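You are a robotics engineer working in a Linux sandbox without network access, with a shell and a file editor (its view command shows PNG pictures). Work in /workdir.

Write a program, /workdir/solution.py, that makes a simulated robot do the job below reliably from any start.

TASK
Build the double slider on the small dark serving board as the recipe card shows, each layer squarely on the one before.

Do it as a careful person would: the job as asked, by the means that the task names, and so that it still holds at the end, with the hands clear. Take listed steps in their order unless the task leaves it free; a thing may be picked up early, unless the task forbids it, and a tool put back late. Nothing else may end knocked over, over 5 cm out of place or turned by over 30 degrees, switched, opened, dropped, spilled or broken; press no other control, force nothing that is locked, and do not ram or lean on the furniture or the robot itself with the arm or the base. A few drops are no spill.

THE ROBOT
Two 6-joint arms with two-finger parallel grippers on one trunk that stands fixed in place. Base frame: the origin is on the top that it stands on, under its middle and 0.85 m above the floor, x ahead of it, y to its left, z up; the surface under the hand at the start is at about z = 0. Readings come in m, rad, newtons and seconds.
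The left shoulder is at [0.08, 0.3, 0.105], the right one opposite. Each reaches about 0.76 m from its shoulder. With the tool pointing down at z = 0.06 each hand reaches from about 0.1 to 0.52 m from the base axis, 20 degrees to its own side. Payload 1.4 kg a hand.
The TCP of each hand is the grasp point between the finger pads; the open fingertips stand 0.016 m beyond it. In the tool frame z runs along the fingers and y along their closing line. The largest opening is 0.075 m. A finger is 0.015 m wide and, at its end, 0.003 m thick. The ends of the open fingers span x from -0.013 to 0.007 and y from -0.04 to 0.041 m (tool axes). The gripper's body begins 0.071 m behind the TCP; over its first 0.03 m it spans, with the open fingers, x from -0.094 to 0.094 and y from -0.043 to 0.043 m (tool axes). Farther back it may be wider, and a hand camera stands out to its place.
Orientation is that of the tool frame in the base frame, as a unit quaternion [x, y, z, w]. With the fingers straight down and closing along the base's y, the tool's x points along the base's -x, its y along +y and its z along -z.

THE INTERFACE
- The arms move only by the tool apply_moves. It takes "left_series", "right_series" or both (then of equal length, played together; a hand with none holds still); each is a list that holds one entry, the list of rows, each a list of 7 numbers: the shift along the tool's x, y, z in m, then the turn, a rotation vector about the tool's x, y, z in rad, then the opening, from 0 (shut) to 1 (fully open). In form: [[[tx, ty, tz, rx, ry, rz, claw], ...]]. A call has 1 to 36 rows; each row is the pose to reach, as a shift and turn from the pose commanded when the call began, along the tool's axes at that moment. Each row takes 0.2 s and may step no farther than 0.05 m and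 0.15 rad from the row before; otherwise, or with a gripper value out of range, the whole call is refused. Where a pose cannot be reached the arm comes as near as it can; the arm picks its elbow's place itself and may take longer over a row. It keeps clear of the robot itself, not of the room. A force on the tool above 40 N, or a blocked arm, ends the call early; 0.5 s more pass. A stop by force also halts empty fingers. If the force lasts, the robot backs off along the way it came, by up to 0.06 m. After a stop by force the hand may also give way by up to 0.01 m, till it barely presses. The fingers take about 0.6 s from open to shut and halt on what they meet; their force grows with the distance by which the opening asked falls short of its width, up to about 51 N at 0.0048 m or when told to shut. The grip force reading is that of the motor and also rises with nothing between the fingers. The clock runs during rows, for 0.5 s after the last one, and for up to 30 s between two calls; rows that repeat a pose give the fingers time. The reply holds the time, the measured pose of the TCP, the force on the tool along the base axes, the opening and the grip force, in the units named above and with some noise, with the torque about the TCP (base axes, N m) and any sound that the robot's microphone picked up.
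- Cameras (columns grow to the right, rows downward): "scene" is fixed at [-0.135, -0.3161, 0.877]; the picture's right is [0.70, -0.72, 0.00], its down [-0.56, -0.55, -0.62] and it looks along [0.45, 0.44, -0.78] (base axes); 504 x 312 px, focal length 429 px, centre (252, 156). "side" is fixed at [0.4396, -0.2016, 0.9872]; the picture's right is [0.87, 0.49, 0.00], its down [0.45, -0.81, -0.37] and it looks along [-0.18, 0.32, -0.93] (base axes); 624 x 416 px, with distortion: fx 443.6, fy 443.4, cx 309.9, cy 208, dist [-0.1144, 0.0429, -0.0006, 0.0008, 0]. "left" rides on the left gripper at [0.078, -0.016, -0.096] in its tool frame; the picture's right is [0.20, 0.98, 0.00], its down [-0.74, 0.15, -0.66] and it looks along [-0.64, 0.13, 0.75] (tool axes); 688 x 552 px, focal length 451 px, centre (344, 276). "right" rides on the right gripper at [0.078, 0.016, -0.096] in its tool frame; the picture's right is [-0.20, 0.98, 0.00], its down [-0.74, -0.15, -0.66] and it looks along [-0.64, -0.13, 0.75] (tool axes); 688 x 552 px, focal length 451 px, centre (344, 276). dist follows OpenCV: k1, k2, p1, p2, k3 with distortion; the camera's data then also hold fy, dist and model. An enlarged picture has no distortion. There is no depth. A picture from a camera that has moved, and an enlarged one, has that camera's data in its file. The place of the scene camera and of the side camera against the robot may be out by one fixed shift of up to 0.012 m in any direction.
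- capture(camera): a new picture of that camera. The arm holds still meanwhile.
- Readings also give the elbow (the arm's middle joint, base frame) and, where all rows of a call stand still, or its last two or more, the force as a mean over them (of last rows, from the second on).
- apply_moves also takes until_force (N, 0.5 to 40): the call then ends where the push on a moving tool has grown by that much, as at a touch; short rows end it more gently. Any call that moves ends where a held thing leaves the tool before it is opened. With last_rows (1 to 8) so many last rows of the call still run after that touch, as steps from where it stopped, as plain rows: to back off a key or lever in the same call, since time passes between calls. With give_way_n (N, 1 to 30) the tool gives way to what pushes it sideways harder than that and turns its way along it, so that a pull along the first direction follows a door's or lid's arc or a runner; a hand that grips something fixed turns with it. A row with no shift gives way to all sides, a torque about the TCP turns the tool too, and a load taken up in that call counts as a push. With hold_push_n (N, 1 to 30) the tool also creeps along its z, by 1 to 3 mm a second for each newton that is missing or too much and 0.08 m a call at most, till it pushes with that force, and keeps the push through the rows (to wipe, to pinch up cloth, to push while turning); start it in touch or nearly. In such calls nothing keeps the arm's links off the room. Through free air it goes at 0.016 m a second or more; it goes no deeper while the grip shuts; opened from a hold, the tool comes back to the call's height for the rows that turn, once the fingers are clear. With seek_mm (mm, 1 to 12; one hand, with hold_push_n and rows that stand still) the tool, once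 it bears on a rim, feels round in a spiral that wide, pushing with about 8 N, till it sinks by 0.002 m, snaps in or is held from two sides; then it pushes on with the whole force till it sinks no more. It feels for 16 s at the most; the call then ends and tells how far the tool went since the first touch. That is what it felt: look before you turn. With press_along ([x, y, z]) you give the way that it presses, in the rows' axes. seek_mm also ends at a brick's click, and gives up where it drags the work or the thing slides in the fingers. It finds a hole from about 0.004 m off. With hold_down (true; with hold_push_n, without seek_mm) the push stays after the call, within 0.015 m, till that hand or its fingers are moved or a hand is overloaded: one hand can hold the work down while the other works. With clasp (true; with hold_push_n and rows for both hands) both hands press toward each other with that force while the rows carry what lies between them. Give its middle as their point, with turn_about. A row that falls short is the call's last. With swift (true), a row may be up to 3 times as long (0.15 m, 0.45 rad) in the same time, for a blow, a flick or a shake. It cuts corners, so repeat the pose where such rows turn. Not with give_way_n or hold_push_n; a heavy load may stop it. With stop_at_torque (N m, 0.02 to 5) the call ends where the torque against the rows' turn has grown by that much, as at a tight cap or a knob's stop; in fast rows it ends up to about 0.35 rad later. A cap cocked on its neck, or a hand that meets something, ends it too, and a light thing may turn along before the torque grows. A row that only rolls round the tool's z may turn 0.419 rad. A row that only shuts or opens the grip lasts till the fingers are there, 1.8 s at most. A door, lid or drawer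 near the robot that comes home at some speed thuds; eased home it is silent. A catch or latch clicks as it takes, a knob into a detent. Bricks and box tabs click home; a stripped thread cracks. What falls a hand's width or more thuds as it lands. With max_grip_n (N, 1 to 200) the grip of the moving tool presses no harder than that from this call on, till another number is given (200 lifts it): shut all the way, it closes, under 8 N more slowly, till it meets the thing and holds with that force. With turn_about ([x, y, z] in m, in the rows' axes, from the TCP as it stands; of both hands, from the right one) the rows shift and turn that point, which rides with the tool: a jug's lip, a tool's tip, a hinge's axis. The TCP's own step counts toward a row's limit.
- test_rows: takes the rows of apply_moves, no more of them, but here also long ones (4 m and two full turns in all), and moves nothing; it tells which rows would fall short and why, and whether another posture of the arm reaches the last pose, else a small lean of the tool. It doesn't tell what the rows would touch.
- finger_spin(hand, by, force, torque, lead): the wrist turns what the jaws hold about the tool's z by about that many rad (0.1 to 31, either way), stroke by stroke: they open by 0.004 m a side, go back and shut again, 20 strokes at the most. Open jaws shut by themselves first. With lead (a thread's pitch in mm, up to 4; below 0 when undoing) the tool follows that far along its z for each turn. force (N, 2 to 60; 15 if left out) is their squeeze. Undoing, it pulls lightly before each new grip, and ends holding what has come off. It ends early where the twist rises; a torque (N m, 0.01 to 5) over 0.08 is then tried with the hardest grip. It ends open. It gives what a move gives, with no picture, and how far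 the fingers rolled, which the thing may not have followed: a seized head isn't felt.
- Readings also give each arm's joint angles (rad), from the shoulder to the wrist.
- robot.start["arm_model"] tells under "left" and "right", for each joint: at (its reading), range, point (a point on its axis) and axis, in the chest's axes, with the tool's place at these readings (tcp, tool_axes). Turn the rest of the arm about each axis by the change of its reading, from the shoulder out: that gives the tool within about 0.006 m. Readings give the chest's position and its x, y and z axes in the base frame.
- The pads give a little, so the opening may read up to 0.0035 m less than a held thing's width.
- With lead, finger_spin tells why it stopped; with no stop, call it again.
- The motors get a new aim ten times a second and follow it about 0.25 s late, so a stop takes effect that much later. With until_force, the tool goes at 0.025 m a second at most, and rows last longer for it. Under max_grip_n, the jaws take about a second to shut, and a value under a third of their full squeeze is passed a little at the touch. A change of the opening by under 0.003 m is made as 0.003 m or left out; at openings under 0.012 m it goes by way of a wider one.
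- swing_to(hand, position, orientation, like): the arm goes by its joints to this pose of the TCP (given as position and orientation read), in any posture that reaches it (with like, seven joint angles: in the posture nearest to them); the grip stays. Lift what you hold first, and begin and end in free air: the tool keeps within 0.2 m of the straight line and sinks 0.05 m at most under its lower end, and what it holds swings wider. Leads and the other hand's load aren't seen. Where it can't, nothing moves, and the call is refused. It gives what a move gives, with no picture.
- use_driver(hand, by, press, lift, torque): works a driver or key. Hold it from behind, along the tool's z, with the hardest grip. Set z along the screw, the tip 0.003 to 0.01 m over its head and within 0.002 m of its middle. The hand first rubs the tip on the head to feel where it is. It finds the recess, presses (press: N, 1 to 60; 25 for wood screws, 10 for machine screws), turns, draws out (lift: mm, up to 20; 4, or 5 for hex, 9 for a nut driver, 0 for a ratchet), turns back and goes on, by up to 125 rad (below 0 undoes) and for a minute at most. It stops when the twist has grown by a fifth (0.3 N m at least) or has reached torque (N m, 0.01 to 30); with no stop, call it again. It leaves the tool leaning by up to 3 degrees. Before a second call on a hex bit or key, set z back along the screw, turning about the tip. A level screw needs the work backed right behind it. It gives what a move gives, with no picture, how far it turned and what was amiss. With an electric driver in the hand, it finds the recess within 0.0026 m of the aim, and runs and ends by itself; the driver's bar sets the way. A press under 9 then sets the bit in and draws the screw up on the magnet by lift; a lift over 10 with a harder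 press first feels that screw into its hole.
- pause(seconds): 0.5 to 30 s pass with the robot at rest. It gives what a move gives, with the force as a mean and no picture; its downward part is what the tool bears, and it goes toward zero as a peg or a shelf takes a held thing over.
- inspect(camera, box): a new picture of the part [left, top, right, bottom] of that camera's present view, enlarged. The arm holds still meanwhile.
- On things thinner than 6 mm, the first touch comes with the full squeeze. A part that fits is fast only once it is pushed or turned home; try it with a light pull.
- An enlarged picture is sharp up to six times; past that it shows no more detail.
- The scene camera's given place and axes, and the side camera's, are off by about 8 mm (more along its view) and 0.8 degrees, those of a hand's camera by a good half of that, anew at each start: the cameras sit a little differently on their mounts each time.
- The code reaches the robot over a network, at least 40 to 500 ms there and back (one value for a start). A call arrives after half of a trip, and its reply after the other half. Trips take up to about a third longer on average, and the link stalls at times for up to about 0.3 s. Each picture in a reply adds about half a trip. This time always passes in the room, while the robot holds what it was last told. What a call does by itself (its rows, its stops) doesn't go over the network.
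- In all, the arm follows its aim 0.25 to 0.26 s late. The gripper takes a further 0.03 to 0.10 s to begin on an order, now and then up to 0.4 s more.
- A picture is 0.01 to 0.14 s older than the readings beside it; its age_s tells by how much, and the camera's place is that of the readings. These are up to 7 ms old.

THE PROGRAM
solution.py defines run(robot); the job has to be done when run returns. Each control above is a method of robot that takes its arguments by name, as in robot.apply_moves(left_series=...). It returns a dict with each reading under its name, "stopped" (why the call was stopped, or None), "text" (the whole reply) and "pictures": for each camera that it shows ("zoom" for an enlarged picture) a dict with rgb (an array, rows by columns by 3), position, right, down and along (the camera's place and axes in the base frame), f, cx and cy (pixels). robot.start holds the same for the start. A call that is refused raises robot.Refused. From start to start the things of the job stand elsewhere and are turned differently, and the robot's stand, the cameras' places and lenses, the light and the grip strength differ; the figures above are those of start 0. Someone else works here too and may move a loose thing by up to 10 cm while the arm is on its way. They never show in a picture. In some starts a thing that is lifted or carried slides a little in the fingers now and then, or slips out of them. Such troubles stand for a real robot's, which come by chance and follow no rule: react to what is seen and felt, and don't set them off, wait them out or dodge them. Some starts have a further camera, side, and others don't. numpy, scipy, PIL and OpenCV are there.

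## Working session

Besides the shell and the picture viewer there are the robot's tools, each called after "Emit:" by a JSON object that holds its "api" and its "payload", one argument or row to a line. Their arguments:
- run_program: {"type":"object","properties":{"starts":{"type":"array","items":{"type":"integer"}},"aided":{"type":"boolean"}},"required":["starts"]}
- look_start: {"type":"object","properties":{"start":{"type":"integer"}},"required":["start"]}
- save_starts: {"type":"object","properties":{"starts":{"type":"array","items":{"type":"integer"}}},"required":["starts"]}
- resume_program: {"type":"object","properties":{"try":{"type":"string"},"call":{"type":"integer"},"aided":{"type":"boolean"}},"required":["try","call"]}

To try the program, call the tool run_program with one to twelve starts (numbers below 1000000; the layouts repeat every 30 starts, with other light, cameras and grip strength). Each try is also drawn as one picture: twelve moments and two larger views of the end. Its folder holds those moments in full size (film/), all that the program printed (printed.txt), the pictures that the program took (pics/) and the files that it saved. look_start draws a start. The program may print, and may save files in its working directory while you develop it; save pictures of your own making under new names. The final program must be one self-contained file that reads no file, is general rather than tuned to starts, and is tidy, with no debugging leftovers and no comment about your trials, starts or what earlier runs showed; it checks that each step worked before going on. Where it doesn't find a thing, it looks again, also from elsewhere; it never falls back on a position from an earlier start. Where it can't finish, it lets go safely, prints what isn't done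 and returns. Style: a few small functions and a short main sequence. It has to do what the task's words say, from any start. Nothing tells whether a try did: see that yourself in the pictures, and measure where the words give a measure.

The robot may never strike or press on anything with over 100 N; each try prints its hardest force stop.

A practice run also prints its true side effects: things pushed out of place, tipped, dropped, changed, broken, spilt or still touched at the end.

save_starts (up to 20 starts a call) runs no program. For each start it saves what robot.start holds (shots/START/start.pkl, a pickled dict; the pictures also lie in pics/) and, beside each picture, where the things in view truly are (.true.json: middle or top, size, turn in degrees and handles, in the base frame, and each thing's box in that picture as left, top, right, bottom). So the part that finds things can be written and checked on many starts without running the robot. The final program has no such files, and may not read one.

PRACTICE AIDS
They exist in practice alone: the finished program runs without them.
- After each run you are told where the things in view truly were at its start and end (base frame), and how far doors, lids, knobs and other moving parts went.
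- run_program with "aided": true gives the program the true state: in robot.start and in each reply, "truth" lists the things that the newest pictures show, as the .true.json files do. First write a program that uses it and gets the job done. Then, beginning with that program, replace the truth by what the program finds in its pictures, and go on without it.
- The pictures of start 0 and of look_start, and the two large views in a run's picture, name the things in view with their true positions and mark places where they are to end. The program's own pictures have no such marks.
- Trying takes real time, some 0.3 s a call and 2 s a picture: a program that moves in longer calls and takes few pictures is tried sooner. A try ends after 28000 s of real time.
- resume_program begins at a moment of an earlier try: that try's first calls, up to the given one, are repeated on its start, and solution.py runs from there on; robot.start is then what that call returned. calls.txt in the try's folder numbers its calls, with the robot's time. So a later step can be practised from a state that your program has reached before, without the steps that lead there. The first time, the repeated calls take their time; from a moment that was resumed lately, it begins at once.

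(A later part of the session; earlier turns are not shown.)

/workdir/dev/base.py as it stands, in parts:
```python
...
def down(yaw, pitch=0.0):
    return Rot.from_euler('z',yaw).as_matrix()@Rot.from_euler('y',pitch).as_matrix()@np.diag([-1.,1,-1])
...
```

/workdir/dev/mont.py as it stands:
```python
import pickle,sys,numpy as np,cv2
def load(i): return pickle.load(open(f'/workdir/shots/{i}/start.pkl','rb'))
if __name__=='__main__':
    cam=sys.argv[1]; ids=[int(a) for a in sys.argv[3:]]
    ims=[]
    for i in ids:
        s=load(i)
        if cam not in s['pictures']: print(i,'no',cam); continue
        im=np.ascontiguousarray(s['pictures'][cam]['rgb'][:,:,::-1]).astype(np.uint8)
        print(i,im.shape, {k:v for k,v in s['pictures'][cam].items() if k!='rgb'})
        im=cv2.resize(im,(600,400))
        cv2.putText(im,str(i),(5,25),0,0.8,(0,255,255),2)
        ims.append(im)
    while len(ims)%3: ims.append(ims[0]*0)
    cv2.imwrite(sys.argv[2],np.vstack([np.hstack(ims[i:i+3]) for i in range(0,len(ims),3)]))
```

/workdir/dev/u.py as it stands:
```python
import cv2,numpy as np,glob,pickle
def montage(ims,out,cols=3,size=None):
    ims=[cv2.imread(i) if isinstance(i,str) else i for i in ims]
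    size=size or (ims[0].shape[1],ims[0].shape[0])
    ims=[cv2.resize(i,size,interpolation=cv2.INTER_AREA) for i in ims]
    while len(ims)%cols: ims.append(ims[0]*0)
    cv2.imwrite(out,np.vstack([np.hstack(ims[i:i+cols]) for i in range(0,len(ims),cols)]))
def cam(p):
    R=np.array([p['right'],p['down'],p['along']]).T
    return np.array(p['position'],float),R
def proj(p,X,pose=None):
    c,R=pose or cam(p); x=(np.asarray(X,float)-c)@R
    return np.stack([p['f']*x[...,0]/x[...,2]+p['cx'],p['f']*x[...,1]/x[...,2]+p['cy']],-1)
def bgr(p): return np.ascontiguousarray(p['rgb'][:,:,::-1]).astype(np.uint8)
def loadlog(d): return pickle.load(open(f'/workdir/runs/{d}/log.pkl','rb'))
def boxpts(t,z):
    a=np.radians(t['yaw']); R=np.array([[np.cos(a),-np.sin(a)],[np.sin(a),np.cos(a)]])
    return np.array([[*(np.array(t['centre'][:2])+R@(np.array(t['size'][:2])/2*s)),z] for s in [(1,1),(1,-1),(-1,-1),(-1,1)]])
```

```bash
cd /workdir/dev; cat > lag.py <<'E'
from u import *; from kin import *
import matplotlib
E
python3 -c "import matplotlib" ; cat > lag.py <<'E'
from u import *; from kin import *
np.set_printoptions(precision=1,suppress=True,linewidth=200)
for d in ('004_start0','004_start3','004_start5'):
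    L=loadlog(d); s=L[0][2]
    for h in ('left','right'):
        K=Kin(s,h); pc=np.array(s[h+'_position']); Rc=Rot.from_quat(s[h+'_orientation']).as_matrix(); qp=np.array(s[h+'_joint angles'])[J]; D=[]; fe=[]; qcp=qp; dr=[]
        for n,k,r in L[1:]:
            p=np.array(r[h+'_position']); R=Rot.from_quat(r[h+'_orientation']).as_matrix(); qr=np.array(r[h+'_joint angles'])[J]
            if n=='apply_moves' and h+'_series' in k:
                row=np.array(k[h+'_series'][0][-1]); pc=pc+Rc@row[:3]; Rc=Rc@Rot.from_rotvec(row[3:6]).as_matrix()
                q=K.ik(p,R,qr); qc=K.ik(pc,Rc,qr); fe.append(np.r_[(K.fk(qr)[0]-p)*1e3,(q-qr)*1e3])
                tau=K.fk(q)[2].T@np.r_[r[h+'_wrist_force'],r[h+'_wrist_torque']]
                D.append(np.r_[(qc-qcp)*1e3,(q-qp)*1e3,(qc-q)*1e3,tau]); qp=q; qcp=qc; pl=p
            elif n=='pause' and D and len(D)<28: dr.append((p-pl)*1e3)
        D=np.array(D); print(d,h,'fk err max',np.abs(fe).max(0),'drift',np.abs(dr).max(0))
        for j in range(6):
            up=D[:,6+j]>6; dn=D[:,6+j]<-6
            A=np.c_[D[:,18+j],np.ones(len(D))]; c=np.linalg.lstsq(A,D[:,12+j],rcond=None)[0]
            print('  j',j,'up lag %.1f±%.1f dn lag %.1f±%.1f'%(D[up,12+j].mean(),D[up,12+j].std(),D[dn,12+j].mean(),D[dn,12+j].std()),'lag/tau',c,'res %.1f'%np.std(A@c-D[:,12+j]))
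        if d=='004_start0' and h=='left': print(D[:16,:18])
E
python3 lag.py
```

```text
004_start0 left fk err max [0.5 0.6 0.4 1.5 2.1 2.8 2.6 2.  1.9] drift [0.5 0.1 0.3]
  j 0 up lag 6.2±2.4 dn lag -7.0±2.4 lag/tau [-14.4   0.5] res 4.2
  j 1 up lag 28.6±9.7 dn lag -21.5±1.5 lag/tau [21.5 -3.6] res 18.1
  j 2 up lag 7.2±14.6 dn lag -36.9±21.6 lag/tau [-10.6 -13.4] res 18.2
  j 3 up lag 19.8±15.9 dn lag -9.2±12.8 lag/tau [ 9.9 11.1] res 17.2
  j 4 up lag 17.6±7.8 dn lag -15.4±1.6 lag/tau [-10.8   3. ] res 14.0
  j 5 up lag 15.6±7.6 dn lag -10.1±2.7 lag/tau [-62.6   2.4] res 8.9
[[ 238.7 -141.3  315.1 -185.2   13.7  234.7  233.  -121.3  306.1 -168.5    0.9  217.     5.6  -20.     9.   -16.7   12.9   17.8]
 [   9.    32.2  -14.8   50.8   96.5  -11.4    5.2    2.2   -3.7   24.9   95.1    3.5    9.4   10.    -2.1    9.2   14.3    2.9]
 [  -7.1    4.3   -2.    -3.5   -3.   -13.7    0.4   -1.     1.7   -2.7    0.5   -1.7    2.    15.2   -5.8    8.4   10.8   -9.1]
 [ -11.3   24.   -50.9   22.2  -23.     0.1   -4.4   20.4  -35.2   18.2   -2.8    1.6   -4.9   18.9  -21.4   12.5   -9.4  -10.7]
 [   0.9   11.7  -13.8    9.6   -0.1   -4.2   -0.1   12.7  -14.5    9.7    0.2   -5.8   -3.9   17.8  -20.8   12.3   -9.7   -9.1]
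 [  77.6  228.2 -335.4   73.4  -54.6   76.6   69.3  218.  -322.5   66.1  -49.2   55.2    4.3   28.1  -33.6   19.6  -15.1   12.2]
 [   2.7  -22.1   31.1   -8.7  -25.8   -5.2    0.6   -1.2    2.1    1.   -27.8    2.3    6.4    7.2   -4.6    9.9  -13.1    4.6]
 [  36.2   -9.1   12.5  -51.5   11.    63.7   39.1   -0.4    0.9  -25.     1.4   57.1    3.5   -1.5    7.   -16.6   -3.5   11.3]
 [   2.4    2.3   -4.1    1.8   -0.5    5.2    0.    -1.     1.6   -3.1   -1.2    4.     5.9    1.8    1.3  -11.7   -2.9   12.6]
 [-125.9 -261.1  409.7  -72.    44.   -78.1 -109.8 -239.2  395.5  -67.6   29.2  -54.4  -10.2  -20.2   15.6  -16.1   11.9  -11.2]
 [  12.7  -18.4   31.9  -27.2    3.8   15.8    3.6  -17.2   34.7  -31.8    7.9    1.7   -1.1  -21.4   12.7  -11.5    7.7    3. ]
 [  11.2   10.2  -49.1   60.9   39.    31.4    6.6    1.   -20.9   42.2   36.2   28.8    3.5  -12.1  -15.5    7.3   10.5    5.5]
 [  -4.1    2.5  -11.5   14.7   -3.2   -1.9   -2.     0.8   -9.9   10.3   -2.3   -2.1    1.4  -10.5  -17.1   11.7    9.6    5.7]
 [ -99.6  -23.5    4.  -126.  -132.8  -50.   -90.1  -11.    -0.2 -101.4 -107.2  -33.3   -8.1  -22.9  -12.9  -12.9  -16.   -11. ]
 [   3.5  -14.8   25.8  -30.6    3.6   18.8   -0.2  -15.6    0.8  -30.9   -1.9    0.8   -4.4  -22.2   12.1  -12.6  -10.6    7. ]
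 [ -12.6  -26.5   13.8   30.5   -5.8  -32.1   -4.9  -27.9   15.1    4.8   -0.7  -10.7  -12.1  -20.8   10.8   13.1  -15.7  -14.4]]
004_start0 right fk err max [0.6 0.5 0.5 1.9 2.5 3.2 2.6 1.5 2.4] drift [0.1 0.2 0.2]
  j 0 up lag 4.7±0.7 dn lag -5.6±3.2 lag/tau [-15.7   1. ] res 3.2
  j 1 up lag 19.9±2.6 dn lag -19.8±1.9 lag/tau [24.6 -6.1] res 9.5
  j 2 up lag 11.0±2.8 dn lag -21.9±2.8 lag/tau [-7.  -4.4] res 3.6
  j 3 up lag 12.2±3.0 dn lag -10.8±2.4 lag/tau [7.1 1.8] res 3.6
  j 4 up lag 12.5±2.6 dn lag -10.7±1.4 lag/tau [19.4  3.1] res 9.2
  j 5 up lag 11.1±4.3 dn lag -10.7±2.7 lag/tau [-28.8   1.1] res 8.7
004_start3 left fk err max [0.7 0.7 0.3 1.8 3.  3.6 2.3 2.6 2.3] drift [0.3 0.2 0.2]
  j 0 up lag 6.9±1.7 dn lag -5.5±4.5 lag/tau [-12.5   1.5] res 4.1
  j 1 up lag 14.8±2.7 dn lag -18.6±2.1 lag/tau [16.5 -2.7] res 10.9
  j 2 up lag 13.8±2.5 dn lag -17.8±4.9 lag/tau [-7.2 -1.3] res 5.4
  j 3 up lag 10.6±4.6 dn lag -9.9±2.7 lag/tau [4.  2.5] res 8.1
  j 4 up lag 12.2±2.0 dn lag -14.4±1.4 lag/tau [-5.3  3.6] res 10.9
  j 5 up lag 9.1±3.9 dn lag -8.7±3.6 lag/tau [-16.   1.] res 7.9
004_start3 right fk err max [0.4 0.6 0.6 2.9 2.4 2.3 2.6 2.1 2.6] drift [0.2 0.1 0.2]
  j 0 up lag 4.4±1.4 dn lag -5.0±2.0 lag/tau [-13.1  -0.6] res 2.5
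  j 1 up lag 16.6±1.8 dn lag -19.8±2.0 lag/tau [17.1 -2.8] res 12.9
  j 2 up lag 15.9±2.2 dn lag -19.2±2.6 lag/tau [-7.6 -0.4] res 4.7
  j 3 up lag 10.5±2.5 dn lag -14.3±3.1 lag/tau [ 7.3 -1.5] res 7.2
  j 4 up lag 11.1±1.6 dn lag -10.5±2.2 lag/tau [29.6 -0.2] res 8.1
  j 5 up lag 7.3±2.8 dn lag -7.1±1.7 lag/tau [-57.1  -0. ] res 4.7
004_start5 left fk err max [0.6 0.4 0.6 1.9 2.9 4.  3.1 3.4 2.9] drift [0.2 0.1 0.1]
  j 0 up lag 7.3±1.5 dn lag -6.9±2.1 lag/tau [-15.5   1. ] res 4.4
  j 1 up lag 12.0±4.5 dn lag -19.1±2.9 lag/tau [19.9 -5. ] res 8.6
  j 2 up lag 15.2±4.9 dn lag -15.5±3.7 lag/tau [-6.9  0.1] res 5.4
  j 3 up lag 8.1±2.3 dn lag -13.7±4.6 lag/tau [ 3.5 -0.3] res 9.3
  j 4 up lag 9.3±2.5 dn lag -9.8±2.8 lag/tau [-6.5  2.4] res 8.3
  j 5 up lag 8.4±4.4 dn lag -9.0±2.9 lag/tau [-19.5   0.4] res 7.8
004_start5 right fk err max [0.4 0.5 0.7 1.6 2.5 1.7 1.8 1.5 3.4] drift [0.2 0.4 0.2]
  j 0 up lag 5.3±4.6 dn lag -5.4±2.0 lag/tau [-17.2   0.2] res 3.9
  j 1 up lag 17.4±3.2 dn lag -16.0±2.5 lag/tau [22.3 -1.8] res 11.0
  j 2 up lag 12.4±1.9 dn lag -23.3±5.1 lag/tau [-8.8 -4.1] res 5.3
  j 3 up lag 17.2±5.2 dn lag -13.2±2.9 lag/tau [10.6  2.5] res 7.5
  j 4 up lag 11.1±3.0 dn lag -7.3±2.3 lag/tau [12.2  2.5] res 8.0
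  j 5 up lag 9.7±4.5 dn lag -12.9±2.0 lag/tau [-76.5  -0. ] res 5.4Traceback (most recent call last):
  File "<string>", line 1, in <module>
    import matplotlib
ModuleNotFoundError: No module named 'matplotlib'
```

```bash
cd /workdir/dev; python3 - <<'E'
from u import *; from kin import *; from mont import load; from base import down
s=load(0); K=Kin(s,'left')
def ok(p,R):
    q=K.ik(p,R,K.q0); p1,R1,_=K.fk(q)
    return np.linalg.norm(p1-p)<1e-3 and np.all(q>K.rng[:,0]+.03) and np.all(q<K.rng[:,1]-.03),q
for pitch in (0.3,0,-0.2,-0.4):
    print('pitch',pitch,'tool z',down(0,pitch)[:,2].round(2))
    for r in (0.08,0.12,0.16,0.2,0.25,0.3,0.35,0.4,0.43,0.46,0.5,0.54):
        zs=[z for z in np.arange(0.02,0.4,0.01) if ok(np.array([0.06+r,0.3,z]),down(0,pitch))[0]]
        print('  r',r,(round(min(zs),2),round(max(zs),2)) if zs else None,end='')
    print()
E
python3 mont.py side m.png 1 2 4 7 8 10 13 14 17 >/dev/null; python3 -c "
import cv2; im=cv2.imread('m.png'); cv2.imwrite('m.png',cv2.resize(im,None,fx=.8,fy=.8,interpolation=cv2.INTER_AREA))"
```

```text
pitch 0.3 tool z [-0.3   0.   -0.96]
  r 0.08 (np.float64(0.02), np.float64(0.1))  r 0.12 (np.float64(0.02), np.float64(0.11))  r 0.16 (np.float64(0.02), np.float64(0.12))  r 0.2 (np.float64(0.02), np.float64(0.11))  r 0.25 (np.float64(0.02), np.float64(0.1))  r 0.3 (np.float64(0.02), np.float64(0.07))  r 0.35 (np.float64(0.02), np.float64(0.03))  r 0.4 None  r 0.43 None  r 0.46 None  r 0.5 None  r 0.54 None
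pitch 0 tool z [ 0.  0. -1.]
  r 0.08 (np.float64(0.02), np.float64(0.12))  r 0.12 (np.float64(0.02), np.float64(0.15))  r 0.16 (np.float64(0.02), np.float64(0.16))  r 0.2 (np.float64(0.02), np.float64(0.17))  r 0.25 (np.float64(0.02), np.float64(0.17))  r 0.3 (np.float64(0.02), np.float64(0.16))  r 0.35 (np.float64(0.02), np.float64(0.14))  r 0.4 (np.float64(0.02), np.float64(0.1))  r 0.43 (np.float64(0.02), np.float64(0.07))  r 0.46 (np.float64(0.02), np.float64(0.02))  r 0.5 None  r 0.54 None
pitch -0.2 tool z [ 0.2   0.   -0.98]
  r 0.08 (np.float64(0.02), np.float64(0.14))  r 0.12 (np.float64(0.02), np.float64(0.17))  r 0.16 (np.float64(0.02), np.float64(0.19))  r 0.2 (np.float64(0.02), np.float64(0.21))  r 0.25 (np.float64(0.02), np.float64(0.21))  r 0.3 (np.float64(0.02), np.float64(0.21))  r 0.35 (np.float64(0.02), np.float64(0.2))  r 0.4 (np.float64(0.02), np.float64(0.17))  r 0.43 (np.float64(0.02), np.float64(0.15))  r 0.46 (np.float64(0.02), np.float64(0.12))  r 0.5 (np.float64(0.02), np.float64(0.06))  r 0.54 None
pitch -0.4 tool z [ 0.39  0.   -0.92]
  r 0.08 (np.float64(0.02), np.float64(0.17))  r 0.12 (np.float64(0.02), np.float64(0.21))  r 0.16 (np.float64(0.02), np.float64(0.23))  r 0.2 (np.float64(0.02), np.float64(0.25))  r 0.25 (np.float64(0.02), np.float64(0.26))  r 0.3 (np.float64(0.02), np.float64(0.26))  r 0.35 (np.float64(0.02), np.float64(0.25))  r 0.4 (np.float64(0.02), np.float64(0.24))  r 0.43 (np.float64(0.02), np.float64(0.22))  r 0.46 (np.float64(0.02), np.float64(0.2))  r 0.5 (np.float64(0.02), np.float64(0.15))  r 0.54 (np.float64(0.02), np.float64(0.08))
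```

View /workdir/dev/m.png

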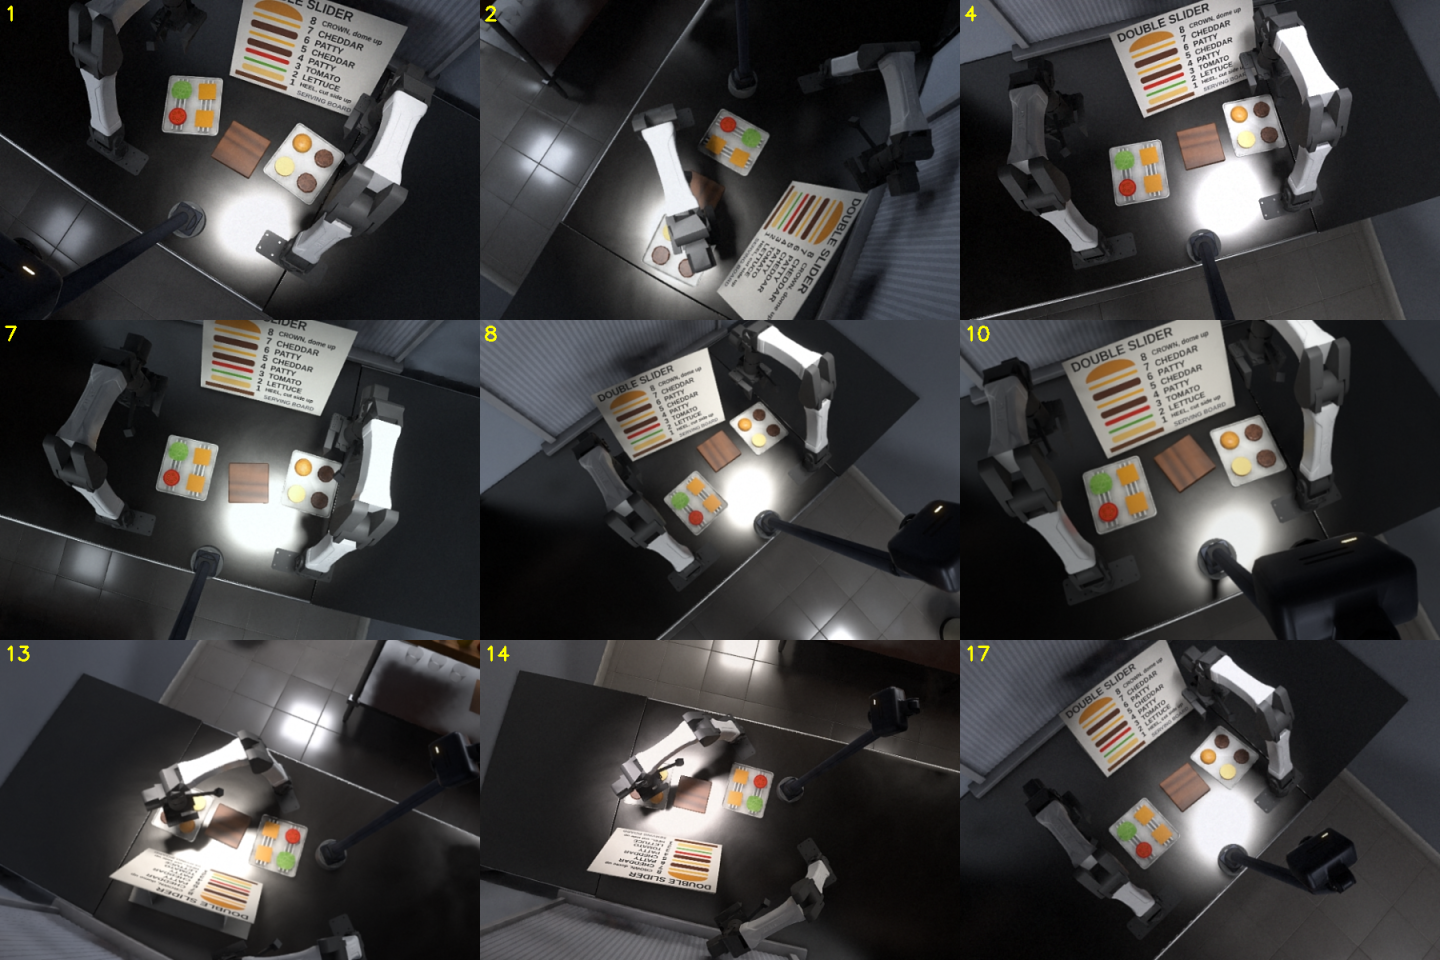

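```bash
cd /workdir; cat > dev/arm0.py <<'E'
import numpy as np, pickle, cv2
from scipy.spatial.transform import Rotation as Rot
LOG=[]
J=[0,1,3,4,5,6]
PLAY=np.array([6,18,16,11,11,9])*1e-3
SAG=np.array([0,-1,-2,0,0,0])*1e-3
def down(yaw, lean=0.0):
    return Rot.from_euler('ZY',[yaw,-lean]).as_matrix()@np.diag([-1.,1,-1])
class Rec:
    def __init__(s,r): s.r=r; s.start=r.start; s.last=r.start; s.Refused=r.Refused; LOG.append(('start',{},r.start))
    def __getattr__(s,n):
        def f(**k):
            rep=getattr(s.r,n)(**k); LOG.append((n,k,rep))
            if 'left_position' in rep: s.last=rep
            return rep
        return f
class Arm:
    def __init__(s,robot,h):
        s.r=robot; s.h=h; start=robot.start
        m=start['arm_model'][h]; ch=np.array(start['chest position'])
        s.q0=np.array(m['at'])[J]; s.pt=np.array(m['point'])[J]+ch; s.ax=np.array(m['axis'])[J]; s.ax/=np.linalg.norm(s.ax,axis=1)[:,None]
        s.rng=np.array(m['range'])[J]; s.tcp=np.array(m['tcp'])+ch; s.R0=Rot.from_matrix(np.array(m['tool_axes']).T).as_matrix()
        s.lag=np.zeros(6); s.w=0.075; s.read(start)
    def read(s,rep):
        s.p=np.array(rep[s.h+'_position']); s.R=Rot.from_quat(rep[s.h+'_orientation']).as_matrix()
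        s.q=s.ik(s.p,s.R,np.array(rep[s.h+'_joint angles'])[J])
    def fk(s,q):
        R=np.eye(3); t=np.zeros(3); P=[];A=[]
        for p,a,Rj in zip(s.pt,s.ax,Rot.from_rotvec(s.ax*(q-s.q0)[:,None]).as_matrix()):
            P.append(R@p+t); A.append(R@a); t=t+R@(p-Rj@p); R=R@Rj
        p=R@s.tcp+t; A=np.array(A)
        return p,R@s.R0,np.hstack([np.cross(A,p-np.array(P)),A]).T
    def ik(s,p,R,q):
        q=np.array(q,float)
        for _ in range(30):
            p1,R1,Jm=s.fk(q); e=np.r_[p-p1,Rot.from_matrix(R@R1.T).as_rotvec()]
            if np.abs(e).max()<1e-5: return q
            d=np.linalg.solve(Jm.T@Jm+1e-5*np.eye(6),Jm.T@e); q=q+d/max(1,np.abs(d).max()/0.4)
    def ok(s,p,R):
        q=s.ik(p,R,s.q0)
        return q is not None and np.all(q>s.rng[:,0]+.05) and np.all(q<s.rng[:,1]-.05) and q[2]<2.9
    def move(s,p=None,R=None,w=None,step=0.03,hold=1,**k):
        p=s.p if p is None else np.array(p); R=s.R if R is None else R
        if w is not None: s.w=w
        rv=Rot.from_matrix(R@s.R.T).as_rotvec()
        n=int(max(1,np.ceil(np.linalg.norm(p-s.p)/step),np.ceil(np.linalg.norm(rv)/0.09)))
        pc,Rc,_=s.fk(s.q+s.lag+SAG); q=s.q; lag=s.lag.copy(); at=s.q.copy(); rows=[]
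        for i in range(1,n+1):
            q=s.ik(s.p+(p-s.p)*i/n,Rot.from_rotvec(rv*i/n).as_matrix()@s.R,q)
            go=np.abs(q-at)>0.0012; lag[go]=(np.sign(q-at)*PLAY)[go]; at[go]=q[go]
            p1,R1,_=s.fk(at+lag+SAG)
            rows.append([*(Rc.T@(p1-pc)),*Rot.from_matrix(Rc.T@R1).as_rotvec(),s.w/0.075])
        rows+=[rows[-1]]*hold
        rep=s.r.apply_moves(**{s.h+'_series':[np.array(rows).tolist()]},**k)
        s.read(rep); s.lag=np.clip(at+lag-s.q,-1.4*PLAY,1.4*PLAY)
        LOG.append(('err',dict(h=s.h,dp=s.p-p,dr=Rot.from_matrix(s.R@R.T).as_rotvec(),n=n),{}))
        return rep
def things(robot,name): return [t for t in robot.start['truth'] if t['name']==name]
def dump(): pickle.dump(LOG,open('log.pkl','wb'))
E
cat > dev/e4.py <<'E'
def run(robot):
    r=Rec(robot); rng=np.random.default_rng(int(abs(robot.start['left_position'][2])*1e5))
    try:
        gy=things(r,'garnish tray')[0]['centre'][1]
        for h,names in (('left',['garnish tray','serving board'] if gy>0 else ['garnish tray']),('right',['bun tray','serving board']+(['garnish tray'] if gy<0 else []))):
            a=Arm(r,h); home=a.p.copy()
            for name in names:
                c=np.array(things(r,name)[0]['centre']); rad=np.arctan2(*(c-a.pt[0])[1::-1])
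                for i in range(5 if 'tray' in name else 3):
                    for t in range(300):
                        yaw=rad+rng.uniform(-.5,.5); lean=rng.uniform(0,.4)*(rng.random()<.6)
                        p=np.r_[c[:2]+rng.uniform(-.04,.04,2)-rng.uniform(0,.04)*np.array([np.cos(yaw),np.sin(yaw)]),rng.uniform(.06,.14)]
                        if a.ok(p,down(yaw,lean)) and a.ok((p+a.p)/2,Rot.from_matrix([a.R,down(yaw,lean)]).mean().as_matrix()): break
                    else: continue
                    a.move(p,down(yaw,lean),w=[.075,.075,.05,.02,.075][i]); r.capture(camera=h)
            a.move(home+[-.03,0,0],down(0,.15))
    finally: dump()
E
cat dev/arm0.py dev/e4.py > solution.py
```

```text
(no output)
```

Emit:
{"api": "run_program", "payload": {
  "starts": [0,1,2,7,9,12,15,19],
  "aided": true
}}

```text
start 0: the program ran to its end; ended at 42 s after 34 calls; force stops 0; side effects: none; picture: runs/005_start0/film.png
truly, at the start (base frame, m): slider heel middle [0.273, -0.113, 0.012]; lettuce leaf middle [0.398, 0.252, 0.013], its own corners [[0.375, 0.279, 0.013], [0.372, 0.229, 0.013], [0.42, 0.226, 0.013], [0.423, 0.275, 0.013]], 100% lying open; tomato slice middle [0.308, 0.258, 0.017]; slider patty middle [0.274, -0.193, 0.011]; slider patty middle [0.365, -0.189, 0.01]; cheddar slice middle [0.303, 0.178, 0.013], its own corners [[0.278, 0.206, 0.013], [0.275, 0.154, 0.013], [0.328, 0.15, 0.013], [0.331, 0.203, 0.013]], 100% lying open; cheddar slice middle [0.393, 0.172, 0.013], its own corners [[0.366, 0.199, 0.013], [0.367, 0.146, 0.013], [0.42, 0.146, 0.013], [0.42, 0.199, 0.013]], 100% lying open; slider crown middle [0.363, -0.113, 0.015]; serving board middle [0.204, 0.026, 0.01], turned -15.0 degrees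; garnish tray middle [0.351, 0.215, 0.006], turned -94.0 degrees; bun tray middle [0.318, -0.152, 0.006], turned -90.0 degrees; recipe card middle [0.606, 0.115, 0.133], turned -99.0 degrees
truly, at the end (base frame, m): slider heel middle [0.273, -0.113, 0.012]; lettuce leaf middle [0.398, 0.252, 0.013], its own corners [[0.375, 0.279, 0.013], [0.372, 0.229, 0.013], [0.42, 0.226, 0.013], [0.423, 0.275, 0.013]], 100% lying open; tomato slice middle [0.308, 0.258, 0.017]; slider patty middle [0.274, -0.193, 0.011]; slider patty middle [0.365, -0.189, 0.01]; cheddar slice middle [0.303, 0.178, 0.013], its own corners [[0.278, 0.206, 0.013], [0.275, 0.154, 0.013], [0.328, 0.15, 0.013], [0.331, 0.203, 0.013]], 100% lying open; cheddar slice middle [0.393, 0.172, 0.013], its own corners [[0.366, 0.199, 0.013], [0.367, 0.146, 0.013], [0.42, 0.146, 0.013], [0.42, 0.199, 0.013]], 100% lying open; slider crown middle [0.363, -0.113, 0.015]; serving board middle [0.204, 0.026, 0.01], turned -15.0 degrees; garnish tray middle [0.351, 0.215, 0.006], turned -94.0 degrees; bun tray middle [0.318, -0.152, 0.006], turned -90.0 degrees; recipe card middle [0.606, 0.115, 0.133], turned -99.0 degrees

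start 1: the program ran to its end; ended at 52 s after 34 calls; force stops 0; side effects: none; picture: runs/005_start1/film.png
truly, at the start (base frame, m): slider heel middle [0.273, -0.155, 0.012]; lettuce leaf middle [0.321, 0.236, 0.013], its own corners [[0.288, 0.247, 0.013], [0.311, 0.202, 0.013], [0.353, 0.225, 0.013], [0.331, 0.268, 0.013]], 100% lying open; tomato slice middle [0.241, 0.195, 0.017]; slider patty middle [0.266, -0.235, 0.011]; slider patty middle [0.357, -0.241, 0.01]; cheddar slice middle [0.277, 0.124, 0.013], its own corners [[0.241, 0.135, 0.013], [0.265, 0.088, 0.013], [0.313, 0.112, 0.013], [0.289, 0.16, 0.013]], 100% lying open; cheddar slice middle [0.357, 0.165, 0.013], its own corners [[0.321, 0.174, 0.013], [0.348, 0.128, 0.013], [0.394, 0.155, 0.013], [0.367, 0.201, 0.013]], 100% lying open; slider crown middle [0.363, -0.165, 0.015]; serving board middle [0.253, -0.02, 0.01], turned -90.0 degrees; bun tray middle [0.314, -0.199, 0.006], turned -96.0 degrees; garnish tray middle [0.299, 0.18, 0.006], turned -63.0 degrees; recipe card middle [0.578, -0.05, 0.133], turned -79.0 degrees
truly, at the end (base frame, m): slider heel middle [0.273, -0.155, 0.012]; lettuce leaf middle [0.321, 0.236, 0.013], its own corners [[0.288, 0.247, 0.013], [0.311, 0.202, 0.013], [0.353, 0.225, 0.013], [0.331, 0.268, 0.013]], 100% lying open; tomato slice middle [0.241, 0.195, 0.017]; slider patty middle [0.266, -0.235, 0.011]; slider patty middle [0.357, -0.241, 0.01]; cheddar slice middle [0.277, 0.124, 0.013], its own corners [[0.241, 0.135, 0.013], [0.265, 0.088, 0.013], [0.313, 0.112, 0.013], [0.289, 0.16, 0.013]], 100% lying open; cheddar slice middle [0.357, 0.165, 0.013], its own corners [[0.321, 0.174, 0.013], [0.348, 0.128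, 0.013], [0.394, 0.155, 0.013], [0.367, 0.201, 0.013]], 100% lying open; slider crown middle [0.363, -0.165, 0.015]; serving board middle [0.253, -0.02, 0.01], turned -90.0 degrees; bun tray middle [0.314, -0.199, 0.006], turned -96.0 degrees; garnish tray middle [0.299, 0.18, 0.006], turned -63.0 degrees; recipe card middle [0.578, -0.05, 0.133], turned -79.0 degrees

start 2: the program ran to its end; ended at 50 s after 38 calls; force stops 0; side effects: none; picture: runs/005_start2/film.png
truly, at the start (base frame, m): slider heel middle [0.418, -0.369, 0.012]; lettuce leaf middle [0.2, -0.036, 0.013], its own corners [[0.165, -0.034, 0.013], [0.199, -0.071, 0.013], [0.233, -0.038, 0.013], [0.201, -0.002, 0.013]], 100% lying open; tomato slice middle [0.133, -0.096, 0.017]; slider patty middle [0.479, -0.421, 0.011]; slider patty middle [0.537, -0.351, 0.01]; cheddar slice middle [0.187, -0.156, 0.013], its own corners [[0.15, -0.154, 0.013], [0.185, -0.193, 0.013], [0.225, -0.157, 0.013], [0.189, -0.118, 0.013]], 100% lying open; cheddar slice middle [0.254, -0.095, 0.013], its own corners [[0.216, -0.096, 0.013], [0.255, -0.132, 0.013], [0.291, -0.094, 0.013], [0.253, -0.057, 0.013]], 100% lying open; slider crown middle [0.479, -0.301, 0.015]; serving board middle [0.334, -0.26, 0.01], turned -45.0 degrees; bun tray middle [0.478, -0.361, 0.006], turned -42.0 degrees; recipe card middle [0.58, -0.063, 0.133], turned -53.0 degrees; garnish tray middle [0.193, -0.096, 0.006], turned -48.0 degrees
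truly, at the end (base frame, m): slider heel middle [0.418, -0.369, 0.012]; lettuce leaf middle [0.2, -0.036, 0.013], its own corners [[0.165, -0.034, 0.013], [0.199, -0.071, 0.013], [0.233, -0.038, 0.013], [0.201, -0.002, 0.013]], 100% lying open; tomato slice middle [0.133, -0.096, 0.017]; slider patty middle [0.479, -0.421, 0.011]; slider patty middle [0.537, -0.351, 0.01]; cheddar slice middle [0.187, -0.156, 0.013], its own corners [[0.15, -0.154, 0.013], [0.185, -0.193, 0.013], [0.225, -0.157, 0.013], [0.189, -0.118, 0.013]], 100% lying open; cheddar slice middle [0.254, -0.095, 0.013], its own corners [[0.216, -0.096, 0.013], [0.255, -0.132, 0.013], [0.291, -0.094, 0.013], [0.253, -0.057, 0.013]], 100% lying open; slider crown middle [0.479, -0.301, 0.015]; serving board middle [0.334, -0.26, 0.01], turned -45.0 degrees; bun tray middle [0.478, -0.361, 0.006], turned -42.0 degrees; garnish tray middle [0.193, -0.096, 0.006], turned -48.0 degrees; recipe card middle [0.58, -0.063, 0.133], turned -53.0 degrees

start 7: the program ran to its end; ended at 45 s after 34 calls; force stops 0; side effects: none; picture: runs/005_start7/film.png
truly, at the start (base frame, m): slider heel middle [0.278, -0.222, 0.012]; lettuce leaf middle [0.317, 0.185, 0.013], its own corners [[0.292, 0.21, 0.013], [0.294, 0.159, 0.013], [0.342, 0.161, 0.013], [0.34, 0.21, 0.013]], 100% lying open; tomato slice middle [0.228, 0.182, 0.017]; slider patty middle [0.277, -0.303, 0.011]; slider patty middle [0.369, -0.301, 0.01]; cheddar slice middle [0.23, 0.102, 0.013], its own corners [[0.202, 0.128, 0.013], [0.204, 0.075, 0.013], [0.257, 0.076, 0.013], [0.256, 0.13, 0.013]], 100% lying open; cheddar slice middle [0.32, 0.105, 0.013], its own corners [[0.291, 0.129, 0.013], [0.296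, 0.076, 0.013], [0.349, 0.081, 0.013], [0.344, 0.134, 0.013]], 100% lying open; slider crown middle [0.369, -0.225, 0.015]; serving board middle [0.274, -0.064, 0.01], turned 104.0 degrees; bun tray middle [0.322, -0.263, 0.006], turned -92.0 degrees; garnish tray middle [0.274, 0.144, 0.006], turned -88.0 degrees; recipe card middle [0.653, -0.033, 0.133], turned -90.0 degrees
truly, at the end (base frame, m): slider heel middle [0.278, -0.222, 0.012]; lettuce leaf middle [0.317, 0.185, 0.013], its own corners [[0.292, 0.21, 0.013], [0.294, 0.159, 0.013], [0.342, 0.161, 0.013], [0.34, 0.21, 0.013]], 100% lying open; tomato slice middle [0.228, 0.182, 0.017]; slider patty middle [0.277, -0.303, 0.011]; slider patty middle [0.369, -0.301, 0.01]; cheddar slice middle [0.23, 0.102, 0.013], its own corners [[0.202, 0.128, 0.013], [0.204, 0.075, 0.013], [0.257, 0.076, 0.013], [0.256, 0.13, 0.013]], 100% lying open; cheddar slice middle [0.32, 0.105, 0.013], its own corners [[0.291, 0.129, 0.013], [0.296, 0.076, 0.013], [0.349, 0.081, 0.013], [0.344, 0.134, 0.013]], 100% lying open; slider crown middle [0.369, -0.225, 0.015]; serving board middle [0.274, -0.064, 0.01], turned 104.0 degrees; bun tray middle [0.322, -0.263, 0.006], turned -92.0 degrees; garnish tray middle [0.274, 0.144, 0.006], turned -88.0 degrees; recipe card middle [0.653, -0.033, 0.133], turned -90.0 degrees

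start 9: the program ran to its end; ended at 46 s after 34 calls; force stops 0; side effects: none; picture: runs/005_start9/film.png
truly, at the start (base frame, m): slider heel middle [0.26, -0.115, 0.012]; lettuce leaf middle [0.238, 0.129, 0.013], its own corners [[0.217, 0.157, 0.013], [0.211, 0.107, 0.013], [0.258, 0.102, 0.013], [0.265, 0.15, 0.013]], 100% lying open; tomato slice middle [0.149, 0.141, 0.017]; slider patty middle [0.264, -0.195, 0.011]; slider patty middle [0.355, -0.187, 0.01]; cheddar slice middle [0.139, 0.061, 0.013], its own corners [[0.116, 0.091, 0.013], [0.109, 0.038, 0.013], [0.162, 0.031, 0.013], [0.168, 0.084, 0.013]], 100% lying open; cheddar slice middle [0.228, 0.05, 0.013], its own corners [[0.203, 0.078, 0.013], [0.2, 0.025, 0.013], [0.253, 0.021, 0.013], [0.256, 0.075, 0.013]], 100% lying open; slider crown middle [0.35, -0.112, 0.015]; serving board middle [0.377, 0.026, 0.01], turned 3.0 degrees; bun tray middle [0.307, -0.152, 0.006], turned -88.0 degrees; garnish tray middle [0.188, 0.095, 0.006], turned -97.0 degrees; recipe card middle [0.604, 0.055, 0.133], turned -91.0 degrees
truly, at the end (base frame, m): slider heel middle [0.26, -0.115, 0.012]; lettuce leaf middle [0.238, 0.129, 0.013], its own corners [[0.217, 0.157, 0.013], [0.211, 0.107, 0.013], [0.258, 0.102, 0.013], [0.265, 0.15, 0.013]], 100% lying open; tomato slice middle [0.149, 0.141, 0.017]; slider patty middle [0.264, -0.195, 0.011]; slider patty middle [0.355, -0.187, 0.01]; cheddar slice middle [0.139, 0.061, 0.013], its own corners [[0.116, 0.091, 0.013], [0.109, 0.038, 0.013], [0.162, 0.031, 0.013], [0.168, 0.084, 0.013]], 100% lying open; cheddar slice middle [0.228, 0.05, 0.013], its own corners [[0.203, 0.078, 0.013], [0.2, 0.025, 0.013], [0.253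, 0.021, 0.013], [0.256, 0.075, 0.013]], 100% lying open; slider crown middle [0.35, -0.112, 0.015]; serving board middle [0.377, 0.026, 0.01], turned 3.0 degrees; bun tray middle [0.307, -0.152, 0.006], turned -88.0 degrees; garnish tray middle [0.188, 0.095, 0.006], turned -97.0 degrees; recipe card middle [0.604, 0.055, 0.133], turned -91.0 degrees

start 12: the program ran to its end; ended at 41 s after 34 calls; force stops 0; side effects: none; picture: runs/005_start12/film.png
truly, at the start (base frame, m): slider heel middle [0.225, -0.106, 0.012]; lettuce leaf middle [0.458, 0.239, 0.013], its own corners [[0.433, 0.265, 0.013], [0.433, 0.214, 0.013], [0.481, 0.215, 0.013], [0.482, 0.264, 0.013]], 100% lying open; tomato slice middle [0.368, 0.24, 0.017]; slider patty middle [0.23, -0.187, 0.011]; slider patty middle [0.321, -0.179, 0.01]; cheddar slice middle [0.368, 0.16, 0.013], its own corners [[0.341, 0.186, 0.013], [0.341, 0.133, 0.013], [0.394, 0.133, 0.013], [0.394, 0.186, 0.013]], 100% lying open; cheddar slice middle [0.458, 0.159, 0.013], its own corners [[0.429, 0.184, 0.013], [0.433, 0.131, 0.013], [0.486, 0.134, 0.013], [0.483, 0.188, 0.013]], 100% lying open; slider crown middle [0.316, -0.103, 0.015]; serving board middle [0.303, 0.03, 0.01], turned -90.0 degrees; garnish tray middle [0.413, 0.199, 0.006], turned -90.0 degrees; bun tray middle [0.272, -0.144, 0.006], turned -88.0 degrees; recipe card middle [0.642, -0.015, 0.133], turned -92.0 degrees
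truly, at the end (base frame, m): slider heel middle [0.225, -0.106, 0.012]; lettuce leaf middle [0.458, 0.239, 0.013], its own corners [[0.433, 0.265, 0.013], [0.433, 0.214, 0.013], [0.481, 0.215, 0.013], [0.482, 0.264, 0.013]], 100% lying open; tomato slice middle [0.368, 0.24, 0.017]; slider patty middle [0.23, -0.187, 0.011]; slider patty middle [0.321, -0.179, 0.01]; cheddar slice middle [0.368, 0.16, 0.013], its own corners [[0.341, 0.186, 0.013], [0.341, 0.133, 0.013], [0.394, 0.133, 0.013], [0.394, 0.186, 0.013]], 100% lying open; cheddar slice middle [0.458, 0.159, 0.013], its own corners [[0.429, 0.184, 0.013], [0.433, 0.131, 0.013], [0.486, 0.134, 0.013], [0.483, 0.188, 0.013]], 100% lying open; slider crown middle [0.316, -0.103, 0.015]; serving board middle [0.303, 0.03, 0.01], turned -90.0 degrees; garnish tray middle [0.413, 0.199, 0.006], turned -90.0 degrees; bun tray middle [0.272, -0.144, 0.006], turned -88.0 degrees; recipe card middle [0.642, -0.015, 0.133], turned -92.0 degrees

start 15: the program ran to its end; ended at 43 s after 34 calls; force stops 0; side effects: none; picture: runs/005_start15/film.png
truly, at the start (base frame, m): slider heel middle [0.227, -0.211, 0.012]; lettuce leaf middle [0.326, 0.155, 0.013], its own corners [[0.31, 0.186, 0.013], [0.295, 0.138, 0.013], [0.341, 0.125, 0.013], [0.356, 0.171, 0.013]], 100% lying open; tomato slice middle [0.24, 0.181, 0.017]; slider patty middle [0.227, -0.291, 0.011]; slider patty middle [0.318, -0.288, 0.01]; cheddar slice middle [0.216, 0.105, 0.013], its own corners [[0.199, 0.138, 0.013], [0.183, 0.088, 0.013], [0.234, 0.072, 0.013], [0.25, 0.123, 0.013]], 100% lying open; cheddar slice middle [0.302, 0.078, 0.013], its own corners [[0.282, 0.11, 0.013], [0.27, 0.059, 0.013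], [0.322, 0.046, 0.013], [0.334, 0.098, 0.013]], 100% lying open; slider crown middle [0.317, -0.212, 0.015]; serving board middle [0.39, -0.076, 0.01], turned -1.0 degrees; bun tray middle [0.271, -0.25, 0.006], turned -91.0 degrees; garnish tray middle [0.271, 0.13, 0.006], turned -107.0 degrees; recipe card middle [0.606, -0.069, 0.133], turned -82.0 degrees
truly, at the end (base frame, m): slider heel middle [0.227, -0.211, 0.012]; lettuce leaf middle [0.326, 0.155, 0.013], its own corners [[0.31, 0.186, 0.013], [0.295, 0.138, 0.013], [0.341, 0.125, 0.013], [0.356, 0.171, 0.013]], 100% lying open; tomato slice middle [0.24, 0.181, 0.017]; slider patty middle [0.227, -0.291, 0.011]; slider patty middle [0.318, -0.288, 0.01]; cheddar slice middle [0.216, 0.105, 0.013], its own corners [[0.199, 0.138, 0.013], [0.183, 0.088, 0.013], [0.234, 0.072, 0.013], [0.25, 0.123, 0.013]], 100% lying open; cheddar slice middle [0.302, 0.078, 0.013], its own corners [[0.282, 0.11, 0.013], [0.27, 0.059, 0.013], [0.322, 0.046, 0.013], [0.334, 0.098, 0.013]], 100% lying open; slider crown middle [0.317, -0.212, 0.015]; serving board middle [0.333, -0.061, 0.01], turned -2.0 degrees; bun tray middle [0.271, -0.25, 0.006], turned -91.0 degrees; garnish tray middle [0.271, 0.13, 0.006], turned -107.0 degrees; recipe card middle [0.606, -0.069, 0.133], turned -82.0 degrees

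start 19: the program crashed; ended at 36 s after 32 calls; force stops 0; side effects: none; picture: runs/005_start19/film.png
truly, at the start (base frame, m): slider heel middle [0.269, -0.174, 0.012]; lettuce leaf middle [0.342, 0.217, 0.013], its own corners [[0.328, 0.249, 0.013], [0.31, 0.202, 0.013], [0.355, 0.186, 0.013], [0.372, 0.232, 0.013]], 100% lying open; tomato slice middle [0.257, 0.248, 0.017]; slider patty middle [0.271, -0.255, 0.011]; slider patty middle [0.363, -0.249, 0.01]; cheddar slice middle [0.23, 0.173, 0.013], its own corners [[0.214, 0.207, 0.013], [0.196, 0.157, 0.013], [0.246, 0.139, 0.013], [0.264, 0.189, 0.013]], 100% lying open; cheddar slice middle [0.314, 0.142, 0.013], its own corners [[0.296, 0.175, 0.013], [0.282, 0.124, 0.013], [0.332, 0.109, 0.013], [0.348, 0.16, 0.013]], 100% lying open; slider crown middle [0.36, -0.173, 0.015]; serving board middle [0.154, -0.004, 0.01], turned -90.0 degrees; bun tray middle [0.315, -0.213, 0.006], turned -89.0 degrees; garnish tray middle [0.286, 0.195, 0.006], turned -110.0 degrees; recipe card middle [0.584, -0.064, 0.133], turned -85.0 degrees
truly, at the end (base frame, m): slider heel middle [0.269, -0.174, 0.012]; lettuce leaf middle [0.342, 0.217, 0.013], its own corners [[0.328, 0.249, 0.013], [0.31, 0.202, 0.013], [0.355, 0.186, 0.013], [0.372, 0.232, 0.013]], 100% lying open; tomato slice middle [0.257, 0.248, 0.017]; slider patty middle [0.271, -0.255, 0.011]; slider patty middle [0.363, -0.249, 0.01]; cheddar slice middle [0.23, 0.173, 0.013], its own corners [[0.214, 0.207, 0.013], [0.196, 0.157, 0.013], [0.246, 0.139, 0.013], [0.264, 0.189, 0.013]], 100% lying open; cheddar slice middle [0.314, 0.142, 0.013], its own corners [[0.296, 0.175, 0.013], [0.282, 0.124, 0.013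], [0.332, 0.109, 0.013], [0.348, 0.16, 0.013]], 100% lying open; slider crown middle [0.36, -0.173, 0.015]; serving board middle [0.154, -0.004, 0.01], turned -90.0 degrees; garnish tray middle [0.286, 0.195, 0.006], turned -110.0 degrees; bun tray middle [0.315, -0.213, 0.006], turned -89.0 degrees; recipe card middle [0.584, -0.064, 0.133], turned -85.0 degrees
Traceback (most recent call last):
  File "solution.py", line 74, in run
    a.move(p,down(yaw,lean),w=[.075,.075,.05,.02,.075][i]); r.capture(camera=h)
    ~~~~~~^^^^^^^^^^^^^^^^^^^^^^^^^^^^^^^^^^^^^^^^^^^^^^^^
  File "solution.py", line 54, in move
    rep=s.r.apply_moves(**{s.h+'_series':[np.array(rows).tolist()]},**k)
  File "solution.py", line 13, in f
    rep=getattr(s.r,n)(**k); LOG.append((n,k,rep))
Refused: row 1 steps farther than a row can; nothing moved
```

```bash
cd /workdir/dev; python3 - <<'E'
from u import *
np.set_printoptions(precision=1,suppress=True,linewidth=200)
ims=[]
for d in sorted(glob.glob('../runs/005*')):
    L=loadlog(d.split('/')[-1]); E=np.array([np.r_[k['dp']*1e3,np.degrees(k['dr'])] for n,k,r in L if n=='err'])
    print(d,len(E),E.mean(0),E.std(0),np.abs(E).max(0))
    P=[bgr(r['pictures'][k['camera']]) for n,k,r in L if n=='capture']
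    ims+= [P[1],P[6],P[9],P[14]]
montage(ims[:16],'m.png',4,(420,336)); montage(ims[16:],'m2.png',4,(420,336))
E
```

```text
../runs/005_start0 18 [-0.4  0.4 -0.5  0.1  0.1 -0.1] [1.8 1.3 1.2 0.2 0.4 0.6] [4.1 3.  2.8 0.7 0.7 1.1]
../runs/005_start1 18 [-0.7 -0.1 -0.6  0.   0.1  0. ] [1.6 0.9 1.3 0.3 0.4 0.5] [3.5 2.3 2.5 0.9 1.  0.9]
../runs/005_start12 18 [ 0.1 -0.2  0.4  0.1 -0.   0. ] [1.3 0.9 0.9 0.2 0.3 0.6] [2.5 1.7 2.3 0.4 0.7 1.2]
../runs/005_start15 18 [-0.2  0.3 -0.9  0.1 -0.   0. ] [1.9 1.8 2.7 0.3 0.6 0.5] [5.3 3.5 7.8 0.8 1.6 1. ]
../runs/005_start19 16 [-1.  -0.1 -0.3  0.   0.1  0. ] [1.7 1.4 1.  0.3 0.4 0.5] [4.  2.9 2.1 0.6 0.8 0.9]
../runs/005_start2 20 [-0.9 -0.4 -0.9 -0.1  0.2  0. ] [1.6 1.5 1.5 0.3 0.4 0.7] [3.9 3.9 3.7 0.7 1.  1.2]
../runs/005_start7 18 [-0.8  0.2  0.5 -0.   0.   0.1] [1.2 1.5 1.9 0.3 0.3 0.5] [3.2 3.4 4.2 0.8 0.6 1.3]
../runs/005_start9 18 [-0.  -0.   0.7 -0.1 -0.  -0. ] [2.1 1.6 1.9 0.5 0.4 0.6] [4.6 3.6 3.3 1.  1.  1. ]
```

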